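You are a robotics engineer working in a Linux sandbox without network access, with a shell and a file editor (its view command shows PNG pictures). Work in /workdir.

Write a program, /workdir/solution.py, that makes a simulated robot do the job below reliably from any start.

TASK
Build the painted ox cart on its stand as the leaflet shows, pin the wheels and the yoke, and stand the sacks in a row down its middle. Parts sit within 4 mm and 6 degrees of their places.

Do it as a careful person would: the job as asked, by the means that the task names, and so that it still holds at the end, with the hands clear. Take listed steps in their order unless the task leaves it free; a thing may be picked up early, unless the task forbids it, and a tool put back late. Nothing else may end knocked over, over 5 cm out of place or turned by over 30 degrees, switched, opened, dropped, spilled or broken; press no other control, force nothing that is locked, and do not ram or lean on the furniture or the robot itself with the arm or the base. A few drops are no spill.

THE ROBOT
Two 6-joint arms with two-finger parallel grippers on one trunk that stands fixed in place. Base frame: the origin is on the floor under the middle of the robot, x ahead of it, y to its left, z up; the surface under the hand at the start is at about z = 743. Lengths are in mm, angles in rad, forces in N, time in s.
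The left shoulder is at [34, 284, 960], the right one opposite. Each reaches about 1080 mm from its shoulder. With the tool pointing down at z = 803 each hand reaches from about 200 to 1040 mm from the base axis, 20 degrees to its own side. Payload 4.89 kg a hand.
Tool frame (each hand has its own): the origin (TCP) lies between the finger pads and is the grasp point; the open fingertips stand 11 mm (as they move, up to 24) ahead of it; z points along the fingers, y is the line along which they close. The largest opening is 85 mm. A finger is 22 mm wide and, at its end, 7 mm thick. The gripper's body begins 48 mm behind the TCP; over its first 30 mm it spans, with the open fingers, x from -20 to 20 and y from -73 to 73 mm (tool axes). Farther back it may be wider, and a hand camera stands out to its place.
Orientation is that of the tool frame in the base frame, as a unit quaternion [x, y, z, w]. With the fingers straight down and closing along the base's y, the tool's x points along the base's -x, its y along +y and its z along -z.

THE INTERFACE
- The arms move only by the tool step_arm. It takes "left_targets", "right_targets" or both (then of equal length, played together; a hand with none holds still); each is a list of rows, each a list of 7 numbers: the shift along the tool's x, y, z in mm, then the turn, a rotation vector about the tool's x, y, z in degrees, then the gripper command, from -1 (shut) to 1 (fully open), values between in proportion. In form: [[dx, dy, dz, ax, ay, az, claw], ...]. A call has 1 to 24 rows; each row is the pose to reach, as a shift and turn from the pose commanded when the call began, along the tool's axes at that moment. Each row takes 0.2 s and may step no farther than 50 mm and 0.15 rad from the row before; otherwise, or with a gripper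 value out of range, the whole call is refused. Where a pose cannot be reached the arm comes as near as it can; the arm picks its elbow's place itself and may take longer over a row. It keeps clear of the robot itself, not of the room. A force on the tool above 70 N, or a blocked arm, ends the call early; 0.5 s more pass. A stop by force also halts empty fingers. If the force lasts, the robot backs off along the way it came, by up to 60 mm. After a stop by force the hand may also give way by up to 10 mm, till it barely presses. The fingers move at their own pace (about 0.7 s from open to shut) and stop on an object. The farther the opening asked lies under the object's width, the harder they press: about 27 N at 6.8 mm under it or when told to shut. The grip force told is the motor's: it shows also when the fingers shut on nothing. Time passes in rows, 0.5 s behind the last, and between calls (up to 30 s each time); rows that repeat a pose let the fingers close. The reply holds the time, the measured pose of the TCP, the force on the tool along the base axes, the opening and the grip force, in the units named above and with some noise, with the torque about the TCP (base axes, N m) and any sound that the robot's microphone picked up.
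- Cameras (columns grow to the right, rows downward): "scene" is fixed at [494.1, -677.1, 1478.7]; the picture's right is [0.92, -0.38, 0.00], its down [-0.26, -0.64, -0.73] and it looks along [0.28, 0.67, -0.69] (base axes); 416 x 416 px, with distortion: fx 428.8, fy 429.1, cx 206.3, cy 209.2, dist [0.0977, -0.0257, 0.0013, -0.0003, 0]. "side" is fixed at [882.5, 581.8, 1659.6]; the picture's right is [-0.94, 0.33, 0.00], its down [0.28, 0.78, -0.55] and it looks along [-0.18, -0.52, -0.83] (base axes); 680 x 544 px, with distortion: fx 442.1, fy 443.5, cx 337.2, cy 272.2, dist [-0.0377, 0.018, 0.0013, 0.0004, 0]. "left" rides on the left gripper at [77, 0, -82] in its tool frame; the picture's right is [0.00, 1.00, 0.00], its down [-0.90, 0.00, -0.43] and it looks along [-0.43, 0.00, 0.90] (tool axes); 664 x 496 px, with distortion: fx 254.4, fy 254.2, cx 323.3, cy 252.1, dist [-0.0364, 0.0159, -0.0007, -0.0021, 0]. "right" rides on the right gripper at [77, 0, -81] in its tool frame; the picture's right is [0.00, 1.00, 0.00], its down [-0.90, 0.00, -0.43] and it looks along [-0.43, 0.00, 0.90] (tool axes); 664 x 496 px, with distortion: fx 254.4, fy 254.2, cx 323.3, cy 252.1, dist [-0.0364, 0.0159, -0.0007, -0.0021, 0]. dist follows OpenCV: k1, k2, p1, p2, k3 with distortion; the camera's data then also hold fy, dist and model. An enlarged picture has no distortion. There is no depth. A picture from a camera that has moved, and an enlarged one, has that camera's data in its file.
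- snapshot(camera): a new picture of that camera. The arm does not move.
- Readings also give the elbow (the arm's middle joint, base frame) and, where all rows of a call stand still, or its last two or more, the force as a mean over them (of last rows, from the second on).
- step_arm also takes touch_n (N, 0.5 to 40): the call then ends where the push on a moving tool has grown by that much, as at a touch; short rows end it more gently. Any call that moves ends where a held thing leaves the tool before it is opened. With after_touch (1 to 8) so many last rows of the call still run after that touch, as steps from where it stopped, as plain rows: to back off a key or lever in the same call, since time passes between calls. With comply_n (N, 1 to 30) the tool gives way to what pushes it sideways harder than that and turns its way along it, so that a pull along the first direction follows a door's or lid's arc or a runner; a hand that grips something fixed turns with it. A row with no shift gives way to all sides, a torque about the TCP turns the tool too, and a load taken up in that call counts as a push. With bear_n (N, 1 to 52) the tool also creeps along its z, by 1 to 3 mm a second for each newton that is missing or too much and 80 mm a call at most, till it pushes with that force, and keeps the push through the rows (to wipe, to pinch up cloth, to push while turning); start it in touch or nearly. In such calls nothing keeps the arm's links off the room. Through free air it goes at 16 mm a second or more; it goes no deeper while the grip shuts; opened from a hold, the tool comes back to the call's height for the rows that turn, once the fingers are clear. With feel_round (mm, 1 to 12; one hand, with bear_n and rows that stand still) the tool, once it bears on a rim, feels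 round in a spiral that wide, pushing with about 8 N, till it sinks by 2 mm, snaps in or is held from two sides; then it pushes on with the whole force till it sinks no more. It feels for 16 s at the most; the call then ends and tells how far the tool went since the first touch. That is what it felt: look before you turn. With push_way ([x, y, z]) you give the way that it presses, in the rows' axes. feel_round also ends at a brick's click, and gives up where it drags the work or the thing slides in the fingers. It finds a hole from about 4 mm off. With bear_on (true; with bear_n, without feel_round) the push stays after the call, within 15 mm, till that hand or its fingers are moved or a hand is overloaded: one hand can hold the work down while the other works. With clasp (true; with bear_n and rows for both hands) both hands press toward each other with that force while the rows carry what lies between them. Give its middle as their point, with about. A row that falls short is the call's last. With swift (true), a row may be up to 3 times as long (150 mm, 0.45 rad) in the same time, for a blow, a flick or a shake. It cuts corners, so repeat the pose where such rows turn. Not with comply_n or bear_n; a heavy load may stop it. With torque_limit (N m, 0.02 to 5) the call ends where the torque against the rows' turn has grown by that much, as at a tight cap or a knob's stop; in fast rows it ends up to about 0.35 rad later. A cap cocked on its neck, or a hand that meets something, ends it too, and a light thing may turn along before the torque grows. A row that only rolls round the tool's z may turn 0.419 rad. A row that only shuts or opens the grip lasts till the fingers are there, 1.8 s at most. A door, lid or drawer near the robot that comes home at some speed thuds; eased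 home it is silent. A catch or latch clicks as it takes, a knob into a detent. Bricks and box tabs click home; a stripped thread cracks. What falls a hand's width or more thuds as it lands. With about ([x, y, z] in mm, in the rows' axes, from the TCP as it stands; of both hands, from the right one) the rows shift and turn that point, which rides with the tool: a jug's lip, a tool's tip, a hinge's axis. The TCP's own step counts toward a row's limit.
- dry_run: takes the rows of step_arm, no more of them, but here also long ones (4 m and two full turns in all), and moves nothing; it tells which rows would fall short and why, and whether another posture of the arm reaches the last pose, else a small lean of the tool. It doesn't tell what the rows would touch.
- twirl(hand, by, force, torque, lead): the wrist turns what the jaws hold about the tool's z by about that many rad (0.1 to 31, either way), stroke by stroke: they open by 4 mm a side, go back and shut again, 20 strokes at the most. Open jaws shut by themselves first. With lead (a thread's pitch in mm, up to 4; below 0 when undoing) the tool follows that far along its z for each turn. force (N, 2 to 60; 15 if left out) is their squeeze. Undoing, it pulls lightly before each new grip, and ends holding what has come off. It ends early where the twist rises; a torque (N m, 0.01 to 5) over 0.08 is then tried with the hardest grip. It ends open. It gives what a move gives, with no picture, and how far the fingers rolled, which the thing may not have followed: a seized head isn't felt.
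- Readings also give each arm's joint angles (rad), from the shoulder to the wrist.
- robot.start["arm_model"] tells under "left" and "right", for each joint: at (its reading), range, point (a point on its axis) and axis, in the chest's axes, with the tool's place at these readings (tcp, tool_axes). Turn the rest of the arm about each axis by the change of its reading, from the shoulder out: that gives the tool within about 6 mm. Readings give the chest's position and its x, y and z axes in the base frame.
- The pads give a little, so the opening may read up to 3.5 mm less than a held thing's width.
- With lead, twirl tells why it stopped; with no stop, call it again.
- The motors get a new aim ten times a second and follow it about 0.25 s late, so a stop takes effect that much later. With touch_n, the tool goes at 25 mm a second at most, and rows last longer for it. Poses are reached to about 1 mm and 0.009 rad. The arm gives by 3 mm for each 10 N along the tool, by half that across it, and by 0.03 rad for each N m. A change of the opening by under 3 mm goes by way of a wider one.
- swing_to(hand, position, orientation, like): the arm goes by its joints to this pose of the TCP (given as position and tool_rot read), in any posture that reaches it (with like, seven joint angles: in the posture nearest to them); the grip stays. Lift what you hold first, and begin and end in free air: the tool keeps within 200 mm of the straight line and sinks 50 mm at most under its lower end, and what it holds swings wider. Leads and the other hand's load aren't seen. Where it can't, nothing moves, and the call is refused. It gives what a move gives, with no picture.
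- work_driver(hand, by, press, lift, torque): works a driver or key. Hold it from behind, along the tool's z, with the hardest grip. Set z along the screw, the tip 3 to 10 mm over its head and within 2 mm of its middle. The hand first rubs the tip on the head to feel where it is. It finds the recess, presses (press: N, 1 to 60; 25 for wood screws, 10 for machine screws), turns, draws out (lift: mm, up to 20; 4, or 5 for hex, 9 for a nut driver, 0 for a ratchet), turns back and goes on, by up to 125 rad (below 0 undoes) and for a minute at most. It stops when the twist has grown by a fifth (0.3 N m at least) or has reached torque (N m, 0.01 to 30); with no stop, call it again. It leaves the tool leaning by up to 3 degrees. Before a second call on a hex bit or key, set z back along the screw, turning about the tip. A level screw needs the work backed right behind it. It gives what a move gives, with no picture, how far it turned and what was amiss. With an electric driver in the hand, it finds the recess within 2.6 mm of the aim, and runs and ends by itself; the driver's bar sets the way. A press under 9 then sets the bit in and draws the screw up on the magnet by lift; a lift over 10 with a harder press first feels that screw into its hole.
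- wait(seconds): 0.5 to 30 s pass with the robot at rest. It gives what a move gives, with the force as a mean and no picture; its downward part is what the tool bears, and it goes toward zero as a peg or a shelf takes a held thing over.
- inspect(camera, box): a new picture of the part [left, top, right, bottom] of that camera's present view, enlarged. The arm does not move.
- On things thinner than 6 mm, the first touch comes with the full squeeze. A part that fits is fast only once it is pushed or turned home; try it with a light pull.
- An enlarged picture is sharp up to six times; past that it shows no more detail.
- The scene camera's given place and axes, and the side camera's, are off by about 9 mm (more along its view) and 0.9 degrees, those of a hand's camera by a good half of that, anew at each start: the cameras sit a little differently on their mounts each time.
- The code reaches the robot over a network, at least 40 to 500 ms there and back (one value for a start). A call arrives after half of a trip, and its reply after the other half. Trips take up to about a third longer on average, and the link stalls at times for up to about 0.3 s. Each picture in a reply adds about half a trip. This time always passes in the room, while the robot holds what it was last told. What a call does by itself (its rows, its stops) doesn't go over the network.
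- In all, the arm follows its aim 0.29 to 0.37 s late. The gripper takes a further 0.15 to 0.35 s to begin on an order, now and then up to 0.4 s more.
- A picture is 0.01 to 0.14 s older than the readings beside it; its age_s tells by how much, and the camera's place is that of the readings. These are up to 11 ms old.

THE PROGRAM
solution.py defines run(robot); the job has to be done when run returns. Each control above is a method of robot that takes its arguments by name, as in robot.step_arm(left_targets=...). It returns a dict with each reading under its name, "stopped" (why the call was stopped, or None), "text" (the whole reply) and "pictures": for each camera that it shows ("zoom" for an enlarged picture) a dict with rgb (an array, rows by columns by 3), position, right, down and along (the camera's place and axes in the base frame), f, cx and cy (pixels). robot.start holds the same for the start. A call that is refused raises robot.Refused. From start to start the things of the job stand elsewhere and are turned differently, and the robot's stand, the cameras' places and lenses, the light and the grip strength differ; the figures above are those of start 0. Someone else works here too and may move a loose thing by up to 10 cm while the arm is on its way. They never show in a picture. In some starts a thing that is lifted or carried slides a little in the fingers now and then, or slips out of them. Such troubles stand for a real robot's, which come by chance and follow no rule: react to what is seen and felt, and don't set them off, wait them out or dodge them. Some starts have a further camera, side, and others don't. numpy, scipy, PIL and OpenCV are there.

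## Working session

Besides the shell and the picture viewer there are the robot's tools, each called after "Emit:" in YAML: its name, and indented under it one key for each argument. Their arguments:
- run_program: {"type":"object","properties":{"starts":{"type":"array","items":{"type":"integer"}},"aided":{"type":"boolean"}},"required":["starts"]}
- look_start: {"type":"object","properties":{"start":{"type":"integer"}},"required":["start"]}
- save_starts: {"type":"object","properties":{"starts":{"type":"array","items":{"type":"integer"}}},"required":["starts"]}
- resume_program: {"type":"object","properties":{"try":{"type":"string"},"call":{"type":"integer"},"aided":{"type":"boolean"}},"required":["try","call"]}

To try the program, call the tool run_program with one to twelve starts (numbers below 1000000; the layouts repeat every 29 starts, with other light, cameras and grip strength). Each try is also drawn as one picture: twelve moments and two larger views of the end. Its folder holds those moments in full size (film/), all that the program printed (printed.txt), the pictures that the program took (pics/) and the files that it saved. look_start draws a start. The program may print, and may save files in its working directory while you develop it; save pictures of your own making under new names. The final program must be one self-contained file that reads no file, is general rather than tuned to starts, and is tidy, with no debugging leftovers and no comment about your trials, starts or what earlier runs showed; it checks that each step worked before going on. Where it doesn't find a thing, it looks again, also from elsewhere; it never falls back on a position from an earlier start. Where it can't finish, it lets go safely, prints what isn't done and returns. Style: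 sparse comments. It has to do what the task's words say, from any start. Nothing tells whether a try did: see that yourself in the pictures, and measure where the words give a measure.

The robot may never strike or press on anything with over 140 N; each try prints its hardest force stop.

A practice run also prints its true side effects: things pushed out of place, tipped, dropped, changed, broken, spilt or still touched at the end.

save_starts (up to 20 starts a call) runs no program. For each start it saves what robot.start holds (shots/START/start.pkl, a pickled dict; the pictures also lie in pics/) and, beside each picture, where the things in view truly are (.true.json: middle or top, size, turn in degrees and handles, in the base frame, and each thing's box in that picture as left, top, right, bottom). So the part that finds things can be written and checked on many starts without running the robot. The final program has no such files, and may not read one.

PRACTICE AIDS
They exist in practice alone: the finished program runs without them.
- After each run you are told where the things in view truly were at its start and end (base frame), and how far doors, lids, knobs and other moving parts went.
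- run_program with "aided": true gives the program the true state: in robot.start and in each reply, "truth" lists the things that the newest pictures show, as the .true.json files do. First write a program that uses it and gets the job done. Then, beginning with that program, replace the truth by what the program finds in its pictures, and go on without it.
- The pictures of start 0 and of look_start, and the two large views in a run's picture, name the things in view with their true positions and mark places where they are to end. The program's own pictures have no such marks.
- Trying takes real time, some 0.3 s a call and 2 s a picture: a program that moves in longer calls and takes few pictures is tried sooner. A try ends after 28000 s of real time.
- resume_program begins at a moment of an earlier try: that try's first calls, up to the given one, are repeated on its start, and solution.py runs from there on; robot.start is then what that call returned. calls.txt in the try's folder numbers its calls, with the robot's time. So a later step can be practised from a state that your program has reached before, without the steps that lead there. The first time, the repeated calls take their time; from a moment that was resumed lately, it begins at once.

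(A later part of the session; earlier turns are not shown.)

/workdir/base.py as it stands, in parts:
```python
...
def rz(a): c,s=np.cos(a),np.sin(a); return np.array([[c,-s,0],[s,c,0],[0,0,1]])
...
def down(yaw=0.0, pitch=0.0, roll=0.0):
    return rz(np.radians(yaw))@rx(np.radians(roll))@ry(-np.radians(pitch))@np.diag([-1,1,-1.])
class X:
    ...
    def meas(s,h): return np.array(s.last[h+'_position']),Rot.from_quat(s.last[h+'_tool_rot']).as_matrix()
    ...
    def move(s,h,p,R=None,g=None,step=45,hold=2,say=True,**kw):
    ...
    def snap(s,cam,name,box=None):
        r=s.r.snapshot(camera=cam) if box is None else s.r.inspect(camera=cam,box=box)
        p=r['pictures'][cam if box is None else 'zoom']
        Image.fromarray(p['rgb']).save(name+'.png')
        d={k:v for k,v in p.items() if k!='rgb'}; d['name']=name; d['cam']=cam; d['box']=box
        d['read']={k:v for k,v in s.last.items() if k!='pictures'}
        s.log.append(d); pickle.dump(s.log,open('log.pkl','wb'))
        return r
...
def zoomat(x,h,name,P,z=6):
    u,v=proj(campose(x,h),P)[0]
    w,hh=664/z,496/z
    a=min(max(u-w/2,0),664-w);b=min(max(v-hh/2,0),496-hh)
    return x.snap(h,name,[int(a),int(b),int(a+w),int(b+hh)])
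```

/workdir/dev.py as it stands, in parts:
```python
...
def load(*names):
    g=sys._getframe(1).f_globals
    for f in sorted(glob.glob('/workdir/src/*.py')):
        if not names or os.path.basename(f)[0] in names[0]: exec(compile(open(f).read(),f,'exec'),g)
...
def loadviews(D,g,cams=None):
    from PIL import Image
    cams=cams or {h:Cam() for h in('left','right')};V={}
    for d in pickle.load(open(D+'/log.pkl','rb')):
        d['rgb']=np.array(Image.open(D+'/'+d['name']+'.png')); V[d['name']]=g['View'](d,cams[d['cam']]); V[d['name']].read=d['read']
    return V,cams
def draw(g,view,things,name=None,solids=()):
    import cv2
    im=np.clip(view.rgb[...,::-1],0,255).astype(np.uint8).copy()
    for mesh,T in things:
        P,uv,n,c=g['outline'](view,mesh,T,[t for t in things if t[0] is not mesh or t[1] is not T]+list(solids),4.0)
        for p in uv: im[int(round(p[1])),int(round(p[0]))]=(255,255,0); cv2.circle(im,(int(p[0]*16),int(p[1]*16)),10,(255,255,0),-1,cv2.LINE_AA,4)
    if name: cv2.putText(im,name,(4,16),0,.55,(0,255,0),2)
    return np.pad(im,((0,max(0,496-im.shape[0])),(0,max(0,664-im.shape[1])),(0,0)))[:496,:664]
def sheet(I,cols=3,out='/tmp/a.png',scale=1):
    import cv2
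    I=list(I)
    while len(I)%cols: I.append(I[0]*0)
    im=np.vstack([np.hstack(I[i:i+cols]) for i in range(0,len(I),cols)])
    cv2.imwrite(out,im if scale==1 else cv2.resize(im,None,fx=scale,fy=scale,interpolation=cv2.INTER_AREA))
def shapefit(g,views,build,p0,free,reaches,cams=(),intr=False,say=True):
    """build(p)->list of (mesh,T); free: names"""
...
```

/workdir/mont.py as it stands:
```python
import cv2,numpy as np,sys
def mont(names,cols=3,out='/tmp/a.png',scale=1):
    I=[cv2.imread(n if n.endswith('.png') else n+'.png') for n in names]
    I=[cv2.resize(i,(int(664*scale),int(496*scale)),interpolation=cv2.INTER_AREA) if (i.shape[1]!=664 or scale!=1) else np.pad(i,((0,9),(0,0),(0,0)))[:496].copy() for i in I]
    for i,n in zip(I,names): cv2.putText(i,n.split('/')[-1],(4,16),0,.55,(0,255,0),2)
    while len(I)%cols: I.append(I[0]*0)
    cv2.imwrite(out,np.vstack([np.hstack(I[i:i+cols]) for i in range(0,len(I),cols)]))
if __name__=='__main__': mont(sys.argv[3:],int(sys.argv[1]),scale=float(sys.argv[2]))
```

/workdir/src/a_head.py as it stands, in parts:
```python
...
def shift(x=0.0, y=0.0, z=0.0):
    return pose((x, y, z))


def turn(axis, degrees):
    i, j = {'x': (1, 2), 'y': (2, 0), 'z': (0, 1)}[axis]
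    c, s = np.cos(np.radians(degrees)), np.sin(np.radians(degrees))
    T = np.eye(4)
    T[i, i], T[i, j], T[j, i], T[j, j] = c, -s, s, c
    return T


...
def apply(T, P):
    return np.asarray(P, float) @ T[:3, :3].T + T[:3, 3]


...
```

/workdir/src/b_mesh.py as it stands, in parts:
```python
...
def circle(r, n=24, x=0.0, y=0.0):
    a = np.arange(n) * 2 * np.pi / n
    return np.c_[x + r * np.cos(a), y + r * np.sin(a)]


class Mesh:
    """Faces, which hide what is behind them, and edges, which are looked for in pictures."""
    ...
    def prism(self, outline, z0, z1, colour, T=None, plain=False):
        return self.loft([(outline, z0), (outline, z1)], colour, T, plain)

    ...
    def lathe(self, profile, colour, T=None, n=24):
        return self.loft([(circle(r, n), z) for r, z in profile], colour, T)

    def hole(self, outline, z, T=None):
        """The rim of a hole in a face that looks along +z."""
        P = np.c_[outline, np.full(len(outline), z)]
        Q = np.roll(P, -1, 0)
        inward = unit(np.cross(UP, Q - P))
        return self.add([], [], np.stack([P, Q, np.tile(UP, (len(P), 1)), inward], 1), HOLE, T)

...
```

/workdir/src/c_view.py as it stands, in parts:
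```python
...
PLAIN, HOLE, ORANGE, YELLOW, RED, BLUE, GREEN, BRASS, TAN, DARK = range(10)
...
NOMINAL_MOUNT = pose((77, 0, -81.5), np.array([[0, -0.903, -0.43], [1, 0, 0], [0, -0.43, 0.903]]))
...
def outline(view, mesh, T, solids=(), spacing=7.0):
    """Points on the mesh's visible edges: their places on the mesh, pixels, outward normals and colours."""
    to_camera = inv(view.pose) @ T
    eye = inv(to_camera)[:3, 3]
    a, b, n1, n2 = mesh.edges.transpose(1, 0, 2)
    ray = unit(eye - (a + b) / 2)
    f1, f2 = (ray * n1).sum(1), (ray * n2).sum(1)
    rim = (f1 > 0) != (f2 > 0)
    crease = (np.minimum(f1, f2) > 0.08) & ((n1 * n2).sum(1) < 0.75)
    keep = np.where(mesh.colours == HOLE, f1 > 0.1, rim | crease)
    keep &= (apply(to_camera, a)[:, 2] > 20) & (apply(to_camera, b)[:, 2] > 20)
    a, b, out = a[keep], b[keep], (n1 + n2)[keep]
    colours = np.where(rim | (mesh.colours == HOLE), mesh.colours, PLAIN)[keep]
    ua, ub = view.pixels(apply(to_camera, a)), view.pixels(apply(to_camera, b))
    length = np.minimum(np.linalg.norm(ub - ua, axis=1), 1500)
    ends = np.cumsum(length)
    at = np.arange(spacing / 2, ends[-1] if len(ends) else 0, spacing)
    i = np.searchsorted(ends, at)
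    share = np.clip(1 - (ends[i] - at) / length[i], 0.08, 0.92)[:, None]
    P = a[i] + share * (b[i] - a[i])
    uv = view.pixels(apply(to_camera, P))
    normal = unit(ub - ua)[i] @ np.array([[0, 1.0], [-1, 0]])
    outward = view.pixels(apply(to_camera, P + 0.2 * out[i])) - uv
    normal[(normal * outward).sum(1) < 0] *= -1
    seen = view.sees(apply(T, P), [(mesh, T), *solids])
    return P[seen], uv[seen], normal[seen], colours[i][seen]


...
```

View /tmp/b.png

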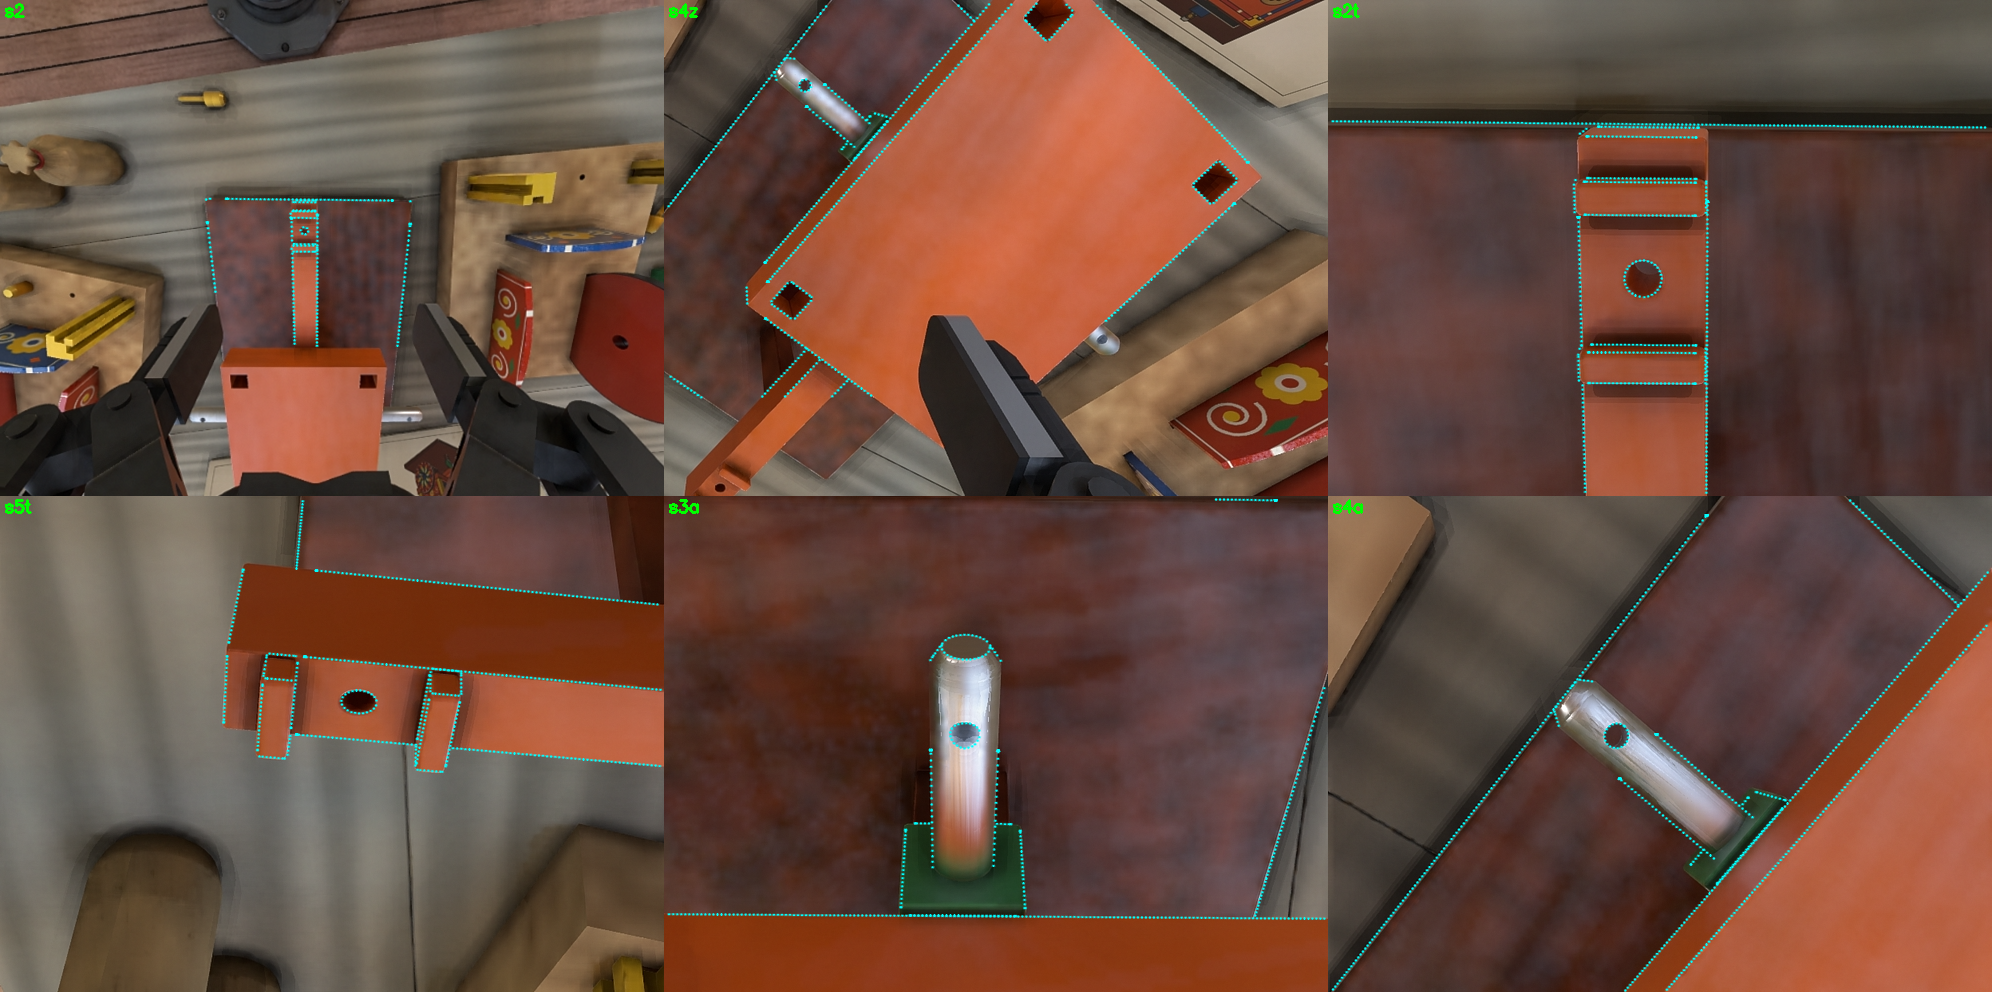

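```bash
cd /workdir; python3 - <<'E'
s=open('src/c_view.py').read()
s=s.replace("""    share = np.clip(1 - (ends[i] - at) / length[i], 0.08, 0.92)[:, None]
""","""    corner = np.minimum(3.0 / length[i], 0.5)
    share = np.clip(1 - (ends[i] - at) / length[i], corner, 1 - corner)
    za, zb = apply(to_camera, a)[i, 2], apply(to_camera, b)[i, 2]
    share = (share * za / (share * za + (1 - share) * zb))[:, None]
""")
open('src/c_view.py','w').write(s)
E
grep -h '"brass pin"' -r shots/21/pics/000_left.true.json | python3 -c "
import json,sys
print([t for t in json.load(sys.stdin)['things'] if 'pin' in t['name']])"
cat > /tmp/g3.py <<'E'
from dev import *; load('abc')
from types import SimpleNamespace as NS
g=globals()
V,cams=loadviews('runs/006_start0',g)
cams['left'].error,_=pickle.load(open('/tmp/cal2.pkl','rb'))
fing=Mesh().box(-12,12,41,52,-30,13,DARK).box(-12,12,-52,-41,-30,13,DARK).box(-20,20,41,75,-70,-22,DARK).box(-20,20,-75,-41,-70,-22,DARK).box(-38,38,-42,42,-100,-66,DARK)
for v in V.values(): v.blockers=[(fing,v.given@inv(NOMINAL_MOUNT))]
XZ=turn('x',90)
def panel(L,t,h0,h1,c):
    x=np.linspace(1,-1,13)
    return Mesh().prism(np.r_[[(-L,0),(L,0)],np.c_[x*L,h1-(h1-h0)*x*x]],-t,t,c,XZ)
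def build(p):
    o=NS(**p);F=shift(o.x,o.y,o.z)@turn('z',o.yaw)
    rack=Mesh().box(o.x0,o.x1,o.y0,o.y1,-o.H,0,TAN).hole(circle(o.hr,12,0,o.hy),0).hole(circle(o.hr,12,0,-o.hy),0)
    s,w,d=o.s,o.w,o.d
    st=Mesh().prism(np.array([(-s,-s),(s,-s),(s,-w),(d,-w),(d,w),(s,w),(s,s),(w,s),(w,d),(-w,d),(-w,s),(-s,s)]),0,o.sh,YELLOW)
    wh=Mesh().lathe([(o.wr,0),(o.wr,o.wt)],PLAIN,n=64).lathe([(o.hubr,o.wt),(o.hubr,o.hubt)],BLUE).hole(circle(o.bore,20),o.hubt).hole(circle(o.bore0,20),0,turn('x',180))
    return [(rack,F),(st,F@shift(0,o.sy,0)@turn('z',-90)),(st,F@shift(0,-o.sy,0)@turn('z',-90)),
      (panel(o.gl,o.gt,o.gh0,o.gh1,BLUE),F@shift(o.gx,o.gy,-12)@turn('z',90)),(panel(o.sl,o.st,o.sh0,o.sh1,RED),F@shift(o.six,o.siy,-12)),
      (wh,F@shift(o.wx,o.wy,o.wz)@turn('x',-90))]
p=dict(x=667.5,y=270,z=773,yaw=-2.7,x0=-20,x1=215,y0=-92,y1=92,H=30,hr=2.6,hy=22,s=10,w=3.4,d=5,sh=72,sy=75,gl=42.5,gt=3,gh0=56,gh1=66,gx=52,gy=0,sl=64.5,st=3,sh0=50,sh1=60,six=150,siy=-45,wr=65,wt=10,hubr=14,hubt=24,bore=6.6,bore0=6.6,wx=152,wy=45,wz=43)
views=[v for n,v in V.items() if n[0] in 'ryp' or n in('s2','s1')]
p=shapefit(g,views,build,p,'x y z yaw x0 x1 y0 y1'.split(),[8,5,2])
p=shapefit(g,views,build,p,list(p),[3,2,1,.5,.3])
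pickle.dump(p,open('/tmp/rack.pkl','wb'))
sheet([draw(g,V[n],build(p),n) for n in 'r0 r0b r1a r0f y0b s2'.split()])
E
time ./py /tmp/g3.py && cp /tmp/a.png /tmp/b.png
```

```text
[{'name': 'brass pin', 'centre': [614.0, 325.0, 749.0], 'size': [12.0, 12.0, 43.0], 'yaw': 12.0, 'tilt': 90, 'foot_top_z': [743.0, 755.0], 'box': [369, 214, 396, 222]}, {'name': 'brass pin', 'centre': [714.0, -272.0, 770.0], 'size': [12.0, 12.0, 43.0], 'yaw': -90.0, 'tilt': 0, 'foot_top_z': [749.0, 792.0], 'box': [27, 273, 44, 283]}, {'name': 'brass pin', 'centre': [899.0, 196.0, 770.0], 'size': [12.0, 12.0, 43.0], 'yaw': -140.0, 'tilt': 9, 'foot_top_z': [747.0, 792.0], 'box': [304, 347, 312, 360]}]
median |res| px 0.73 [0.22, 0.52, 0.35, 0.35, 0.96, 0.82, 0.47, 0.58, 0.58, 0.65, 1.09, 0.43, 0.27, 0.36, 0.27, 0.11, 0.17, 0.47, 0.23, 1.84, 0.63, 1.94, 0.44, 0.79, 0.81, 0.68, 1.17, 1.34, 0.83, 1.25, 0.58, 0.31, 0.63, 1.46, 0.1, 0.67, 1.5, 0.63, 0.8, 0.41]
{'x': 666.89, 'y': 268.96, 'z': 772.67, 'yaw': -2.71, 'x0': -24.98, 'x1': 225.96, 'y0': -95.38, 'y1': 95.4} []
median |res| px 0.29 [0.56, 0.39, 0.27, 0.36, 0.28, 0.39, 0.62, 0.66, 0.55, 0.66, 0.4, 0.44, 0.31, 0.43, 0.26, 0.22, 0.28, 0.33, 0.7, 0.44, 0.11, 0.5, 0.13, 0.23, 0.31, 0.3, 0.41, 0.3, 0.18, 0.32, 0.64, 0.09, 0.35, 0.11, 0.08, 0.39, 0.13, 0.45, 0.46, 0.92]
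{'x': 667.12, 'y': 269.01, 'z': 774.24, 'yaw': -2.72, 'x0': -24.9, 'x1': 224.93, 'y0': -94.86, 'y1': 95.01, 'H': 31.72, 'hr': 2.58, 'hy': 21.95, 's': 9.87, 'w': 3.63, 'd': 4.8, 'sh': 69.58, 'sy': 74.95, 'gl': 42.15, 'gt': 2.96, 'gh0': 54.26, 'gh1': 64.16, 'gx': 51.85, 'gy': -0.5, 'sl': 64.53, 'st': 2.89, 'sh0': 46.69, 'sh1': 57.4, 'six': 150.07, 'siy': -45.19, 'wr': 64.84, 'wt': 9.27, 'hubr': 14.06, 'hubt': 24.02, 'bore': 6.57, 'bore0': 6.27, 'wx': 151.44, 'wy': 45.46, 'wz': 41.03} []
real	0m9.799s
user	0m9.589s
sys	0m0.207s
```

View /tmp/b.png

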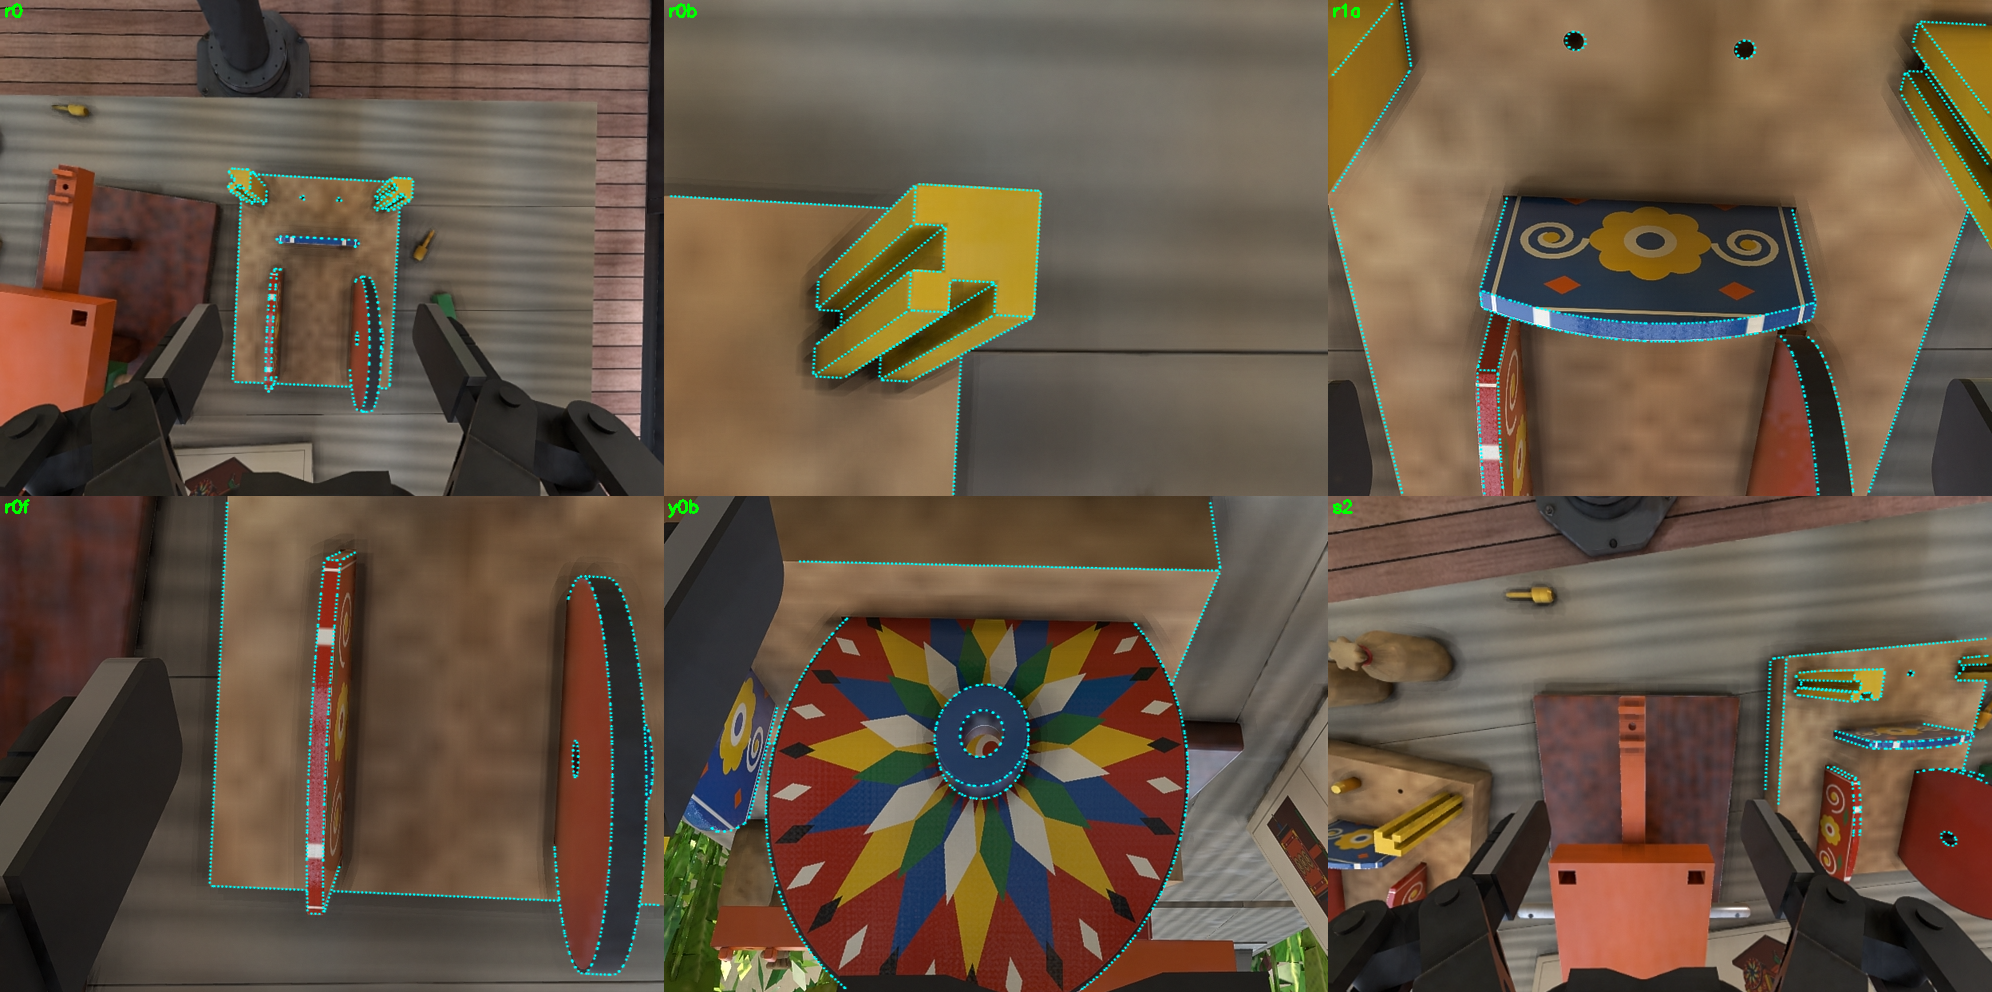

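```bash
cd /workdir; cat >> base.py <<'E'
def lookat(eye,target,roll=0):
    z=np.array(target,float)-eye;z/=np.linalg.norm(z)
    d=np.array([0,0,1.])-z*z[2];d/=np.linalg.norm(d)
    C=np.c_[np.cross(d,z),d,z]@rz(np.radians(roll))
    M=np.array([[0,-0.903,-0.43],[1,0,0],[0,-0.43,0.903]]);R=Rot.from_matrix(C@M.T).as_matrix()
    return np.array(eye)-R@[77,0,-81.5],R
def fine(x,h,p,R=None,n=3,**kw):
    p=np.array(p,float)
    for i in range(n):
        m,Rm=x.meas(h);d=Rm.T@(p-m)
        if np.linalg.norm(d)<.15: break
        k=max(1,int(np.linalg.norm(d)/8))
        x.last=x.r.step_arm(**{h+'_targets':[[*map(float,d*(j+1)/k),0,0,0,x.g[h]] for j in range(k)]},**dict(dict(comply_n=30),**kw))
        print('  fine',d,x.meas(h)[0]-p,x.last[h+'_force'],x.last['stopped'])
        if x.last['stopped']: break
    x.p[h]=x.meas(h)[0]
def grip(x,h,g):
    x.g[h]=g;x.last=x.r.step_arm(**{h+'_targets':[[0,0,0,0,0,0,g]]*3});print('grip',g,x.last[h+'_width'],x.last[h+'_grasp_force'],x.last[h+'_force'],x.last['time'])
E
cat base.py > solution.py; cat >> solution.py <<'E'
def run(robot):
    x=X(robot);L,R='left','right'
    mv=lambda *a,**k:x.move(*a,say=False,**k)
    mv(R,[600,-300,1050])
    for i,(p,yaw,pit) in enumerate([([830,-40,960],0,10),([800,-60,960],90,0),([800,-70,960],150,-10),([740,-60,970],-70,-10)]):
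        mv(R,p,down(yaw,pit)); zoomat(x,R,f'c{i}',[830,10,863],1.6)
    mv(R,[600,-300,1050],down())
    for i,(p,yaw,pit) in enumerate([([830,40,960],0,10),([840,80,960],-90,0),([800,70,960],-150,-10),([740,60,970],70,-10)]):
        mv(L,p,down(yaw,pit)); zoomat(x,L,f'd{i}',[830,10,863],1.6)
    mv(L,[700,150,1000],down(0))
    mv(R,*lookat([600,-170,1060],[700,150,1060]));x.snap(R,'g0');zoomat(x,R,'g0z',[680,150,1070],2)
    mv(L,[700,150,1000],down(-107));zoomat(x,R,'g1z',[680,150,1070],2)
    grip(x,L,-1);zoomat(x,R,'g2z',[680,150,1070],2);x.snap(L,'g2own');zoomat(x,R,'g2zz',[700,150,1020],5)
    grip(x,L,0);zoomat(x,R,'g3z',[680,150,1070],2);x.snap(L,'g3own')
    def show(n,yaw,dz,z):
        mv(L,[700,150,1020],down(yaw));x.snap(L,n+'own');zoomat(x,L,n+'ownz',[700,150,1020-dz],2.5);zoomat(x,R,n+'a',[700,150,1020-dz],z)
        mv(L,[700,150,1020],down(yaw-90));zoomat(x,R,n+'b',[700,150,1020-dz],z)
    mv(L,[663.6,194.1,900],down(-2.7));mv(L,[663.6,194.1,850],step=10);fine(x,L,[663.6,194.1,845]);grip(x,L,-1)
    fine(x,L,[663.6,194.1,880],n=1);mv(L,[663.6,194.1,1000])
    mv(R,*lookat([600,-100,960],[700,150,980]))
    show('st',-10,45,6)
    # into the near left hole
    c,s=np.cos(np.radians(-8.31)),np.sin(np.radians(-8.31))
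    H=np.array([848.43-70*c-48*s,6.85-70*s+48*c])
    mv(L,[*H,1000],down(-8.31));mv(L,[*H,960],step=10);fine(x,L,[*H,953]);zoomat(x,L,'sth',[*H,865],5)
    for z in (948,944,938,932,928):
        fine(x,L,[*H,z],n=1,touch_n=8)
        if x.last['stopped']: print(x.last['text'][:300]);break
    zoomat(x,L,'sti',[*H,865],5)
    grip(x,L,0);mv(L,[*H,1020])
    G=[718.9,266.0]
    mv(L,[*G,950],down(-92.7));mv(L,[*G,835],step=15);fine(x,L,[*G,830]);grip(x,L,-1);fine(x,L,[*G,860],n=1);mv(L,[*G,1000])
    show('ga',-15,35,5)
    mv(L,[*G,950],down(-92.7));mv(L,[*G,855],step=15);fine(x,L,[*G,848]);fine(x,L,[*G,828],n=1,touch_n=8);grip(x,L,0);mv(L,[*G,950])
    Y=[864,436]
    mv(L,[*Y,950],down(6));mv(L,[*Y,790],step=15);fine(x,L,[*Y,771]);grip(x,L,-1);fine(x,L,[*Y,800],n=1);mv(L,[*Y,1000])
    show('yo',-15,15,3.5)
    mv(L,[700,150,1020],down(-15,0,-50));zoomat(x,R,'yoc',[700,140,1010],5)
    mv(L,[*Y,950],down(6));mv(L,[*Y,790],step=15);fine(x,L,[*Y,769],n=1,touch_n=5);grip(x,L,0);mv(L,[*Y,950])
    mv(R,[520,-220,860],down(0,30));zoomat(x,R,'k0',[594,-163,784],2.5)
    mv(R,[520,-200,860],down(40,30));zoomat(x,R,'k1',[594,-163,784],2.5)
E
```

```text
(no output)
```

Emit:
run_program:
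  starts: [0]

```text
start 0: the program crashed; ended at 42 s after 34 calls; force stops 0; side effects: cart bed is still touched; picture: runs/008_start0/film.png
truly, at the start (base frame, mm): cart stand middle [795.0, 16.0, 803.0], turned -98.0 degrees; painted wheel middle [822.0, 320.0, 816.0], turned -2.0 degrees; brass pin middle [551.0, -50.0, 749.0], turned 172.0 degrees; cart side middle [815.0, 218.0, 791.0], turned -3.0 degrees; cart gate middle [720.0, 267.0, 794.0], turned -93.0 degrees; painted wheel middle [830.0, -349.0, 816.0], turned 158.0 degrees; brass pin middle [702.0, -261.0, 770.0], turned -111.0 degrees; cart side middle [866.0, -253.0, 791.0], turned -21.0 degrees; cart gate middle [758.0, -260.0, 794.0], turned -111.0 degrees; grooved stake middle [671.0, 345.0, 801.0], turned -93.0 degrees; grooved stake middle [664.0, 195.0, 801.0], turned -93.0 degrees; grooved stake middle [737.0, -171.0, 801.0], turned 69.0 degrees; grooved stake middle [682.0, -311.0, 801.0], turned 69.0 degrees; ox yoke middle [864.0, 436.0, 756.0], turned 6.0 degrees; brass pin middle [722.0, 407.0, 749.0], turned 59.0 degrees; little coffee sack middle [594.0, -163.0, 784.0], turned -52.0 degrees
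truly, at the end (base frame, mm): cart stand middle [794.0, 16.0, 803.0], turned -98.0 degrees; painted wheel middle [822.0, 320.0, 816.0], turned -2.0 degrees; brass pin middle [551.0, -50.0, 749.0], turned 172.0 degrees; cart side middle [815.0, 218.0, 791.0], turned -3.0 degrees; cart gate middle [720.0, 267.0, 794.0], turned -93.0 degrees; painted wheel middle [830.0, -349.0, 816.0], turned 158.0 degrees; brass pin middle [702.0, -261.0, 770.0], turned -111.0 degrees; cart side middle [866.0, -253.0, 791.0], turned -21.0 degrees; cart gate middle [758.0, -260.0, 794.0], turned -111.0 degrees; grooved stake middle [671.0, 345.0, 801.0], turned -93.0 degrees; grooved stake middle [664.0, 195.0, 801.0], turned -93.0 degrees; grooved stake middle [737.0, -171.0, 801.0], turned 69.0 degrees; grooved stake middle [682.0, -311.0, 801.0], turned 69.0 degrees; ox yoke middle [864.0, 436.0, 756.0], turned 6.0 degrees; brass pin middle [722.0, 407.0, 749.0], turned 59.0 degrees; little coffee sack middle [594.0, -163.0, 784.0], turned -52.0 degrees
grip -1 0.2 21.3 [3.1, 3.2, 2.4] 32.3
grip 0 41.9 0.1 [4.0, 8.5, -2.9] 35.1
Traceback (most recent call last):
  File "solution.py", line 113, in run
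    mv(L,[663.6,194.1,900],down(-2.7));mv(L,[663.6,194.1,850],step=10);fine(x,L,[663.6,194.1,845]);grip(x,L,-1)
                                                                       ~~~~^^^^^^^^^^^^^^^^^^^^^^^
  File "solution.py", line 90, in fine
    x.last=x.r.step_arm(**{h+'_targets':[[*map(float,d*(j+1)/k),0,0,0,x.g[h]] for j in range(k)]},**dict(dict(comply_n=30),**kw))
           ~~~~~~~~~~~~^^^^^^^^^^^^^^^^^^^^^^^^^^^^^^^^^^^^^^^^^^^^^^^^^^^^^^^^^^^^^^^^^^^^^^^^^^^^^^^^^^^^^^^^^^^^^^^^^^^^^^^^^^
Refused: the rows must be a list of 1 to 24 entries
```

```bash
cd /workdir; cd $(ls -d runs/* | tail -1); head -c 2200 printed.txt; python3 /workdir/mont.py 3 1 g0z g1z g2z g2zz stown stownz sta stb sth; cp /tmp/a.png /tmp/b.png
```

```text
grip -1 0.2 21.3 [3.1, 3.2, 2.4] 32.3
grip 0 41.9 0.1 [4.0, 8.5, -2.9] 35.1
Traceback (most recent call last):
  File "solution.py", line 113, in run
    mv(L,[663.6,194.1,900],down(-2.7));mv(L,[663.6,194.1,850],step=10);fine(x,L,[663.6,194.1,845]);grip(x,L,-1)
                                                                       ~~~~^^^^^^^^^^^^^^^^^^^^^^^
  File "solution.py", line 90, in fine
    x.last=x.r.step_arm(**{h+'_targets':[[*map(float,d*(j+1)/k),0,0,0,x.g[h]] for j in range(k)]},**dict(dict(comply_n=30),**kw))
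           ~~~~~~~~~~~~^^^^^^^^^^^^^^^^^^^^^^^^^^^^^^^^^^^^^^^^^^^^^^^^^^^^^^^^^^^^^^^^^^^^^^^^^^^^^^^^^^^^^^^^^^^^^^^^^^^^^^^^^^
Refused: the rows must be a list of 1 to 24 entries[ WARN:0@0.036] global loadsave.cpp:275 findDecoder imread_('stown.png'): can't open/read file: check file path/integrity
[ WARN:0@0.037] global loadsave.cpp:275 findDecoder imread_('stownz.png'): can't open/read file: check file path/integrity
[ WARN:0@0.037] global loadsave.cpp:275 findDecoder imread_('sta.png'): can't open/read file: check file path/integrity
[ WARN:0@0.037] global loadsave.cpp:275 findDecoder imread_('stb.png'): can't open/read file: check file path/integrity
[ WARN:0@0.037] global loadsave.cpp:275 findDecoder imread_('sth.png'): can't open/read file: check file path/integrity
Traceback (most recent call last):
  File "/workdir/mont.py", line 8, in <module>
    if __name__=='__main__': mont(sys.argv[3:],int(sys.argv[1]),scale=float(sys.argv[2]))
                             ~~~~^^^^^^^^^^^^^^^^^^^^^^^^^^^^^^^^^^^^^^^^^^^^^^^^^^^^^^^^
  File "/workdir/mont.py", line 4, in mont
    I=[cv2.resize(i,(int(664*scale),int(496*scale)),interpolation=cv2.INTER_AREA) if (i.shape[1]!=664 or scale!=1) else np.pad(i,((0,9),(0,0),(0,0)))[:496].copy() for i in I]
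                                                                                      ^^^^^^^
AttributeError: 'NoneType' object has no attribute 'shape'
```

View /tmp/b.png

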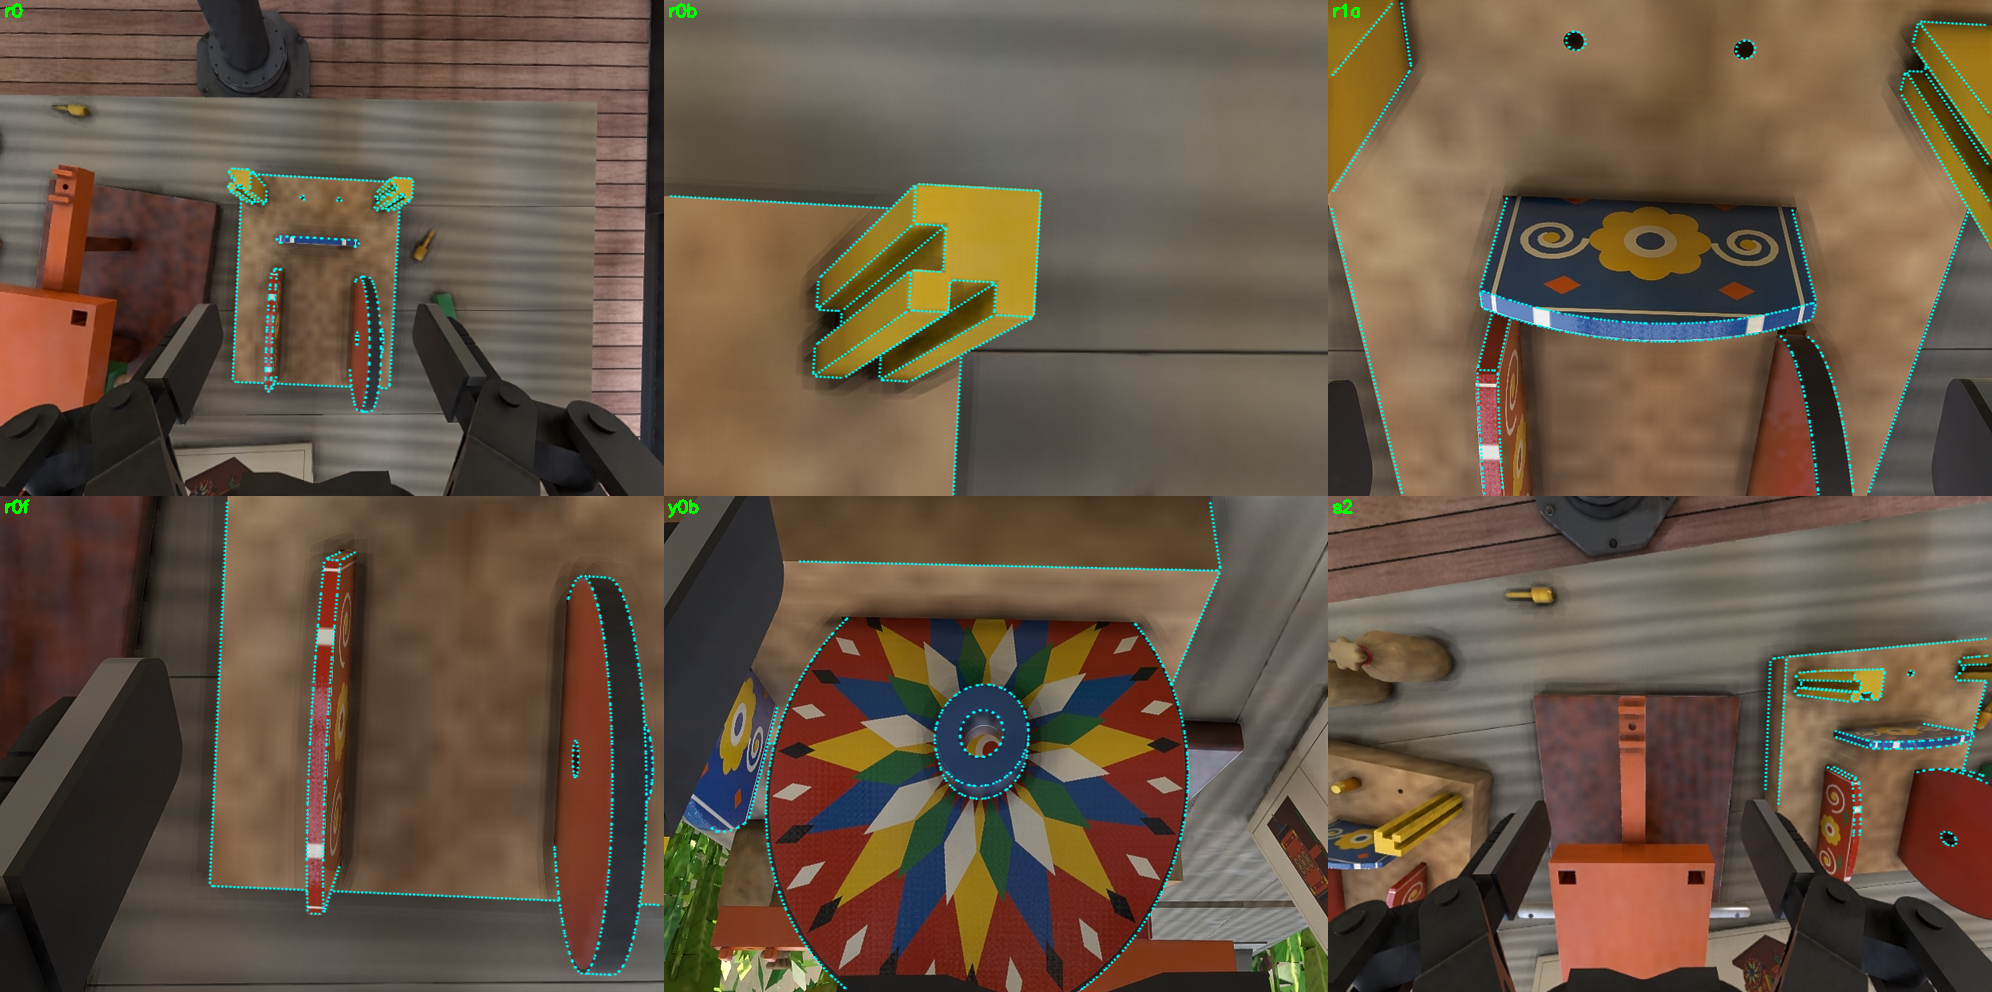

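```bash
cd /workdir; cd $(ls -d runs/* | tail -1); ls *.png | tr '\n' ' '; python3 /workdir/mont.py 3 .7 g0z g1z g2z g2own g3own d3 && cp /tmp/a.png /tmp/c.png
```

```text
c0.png c1.png c2.png c3.png d0.png d1.png d2.png d3.png film.png g0.png g0z.png g1z.png g2own.png g2z.png g2zz.png g3own.png g3z.png 
```

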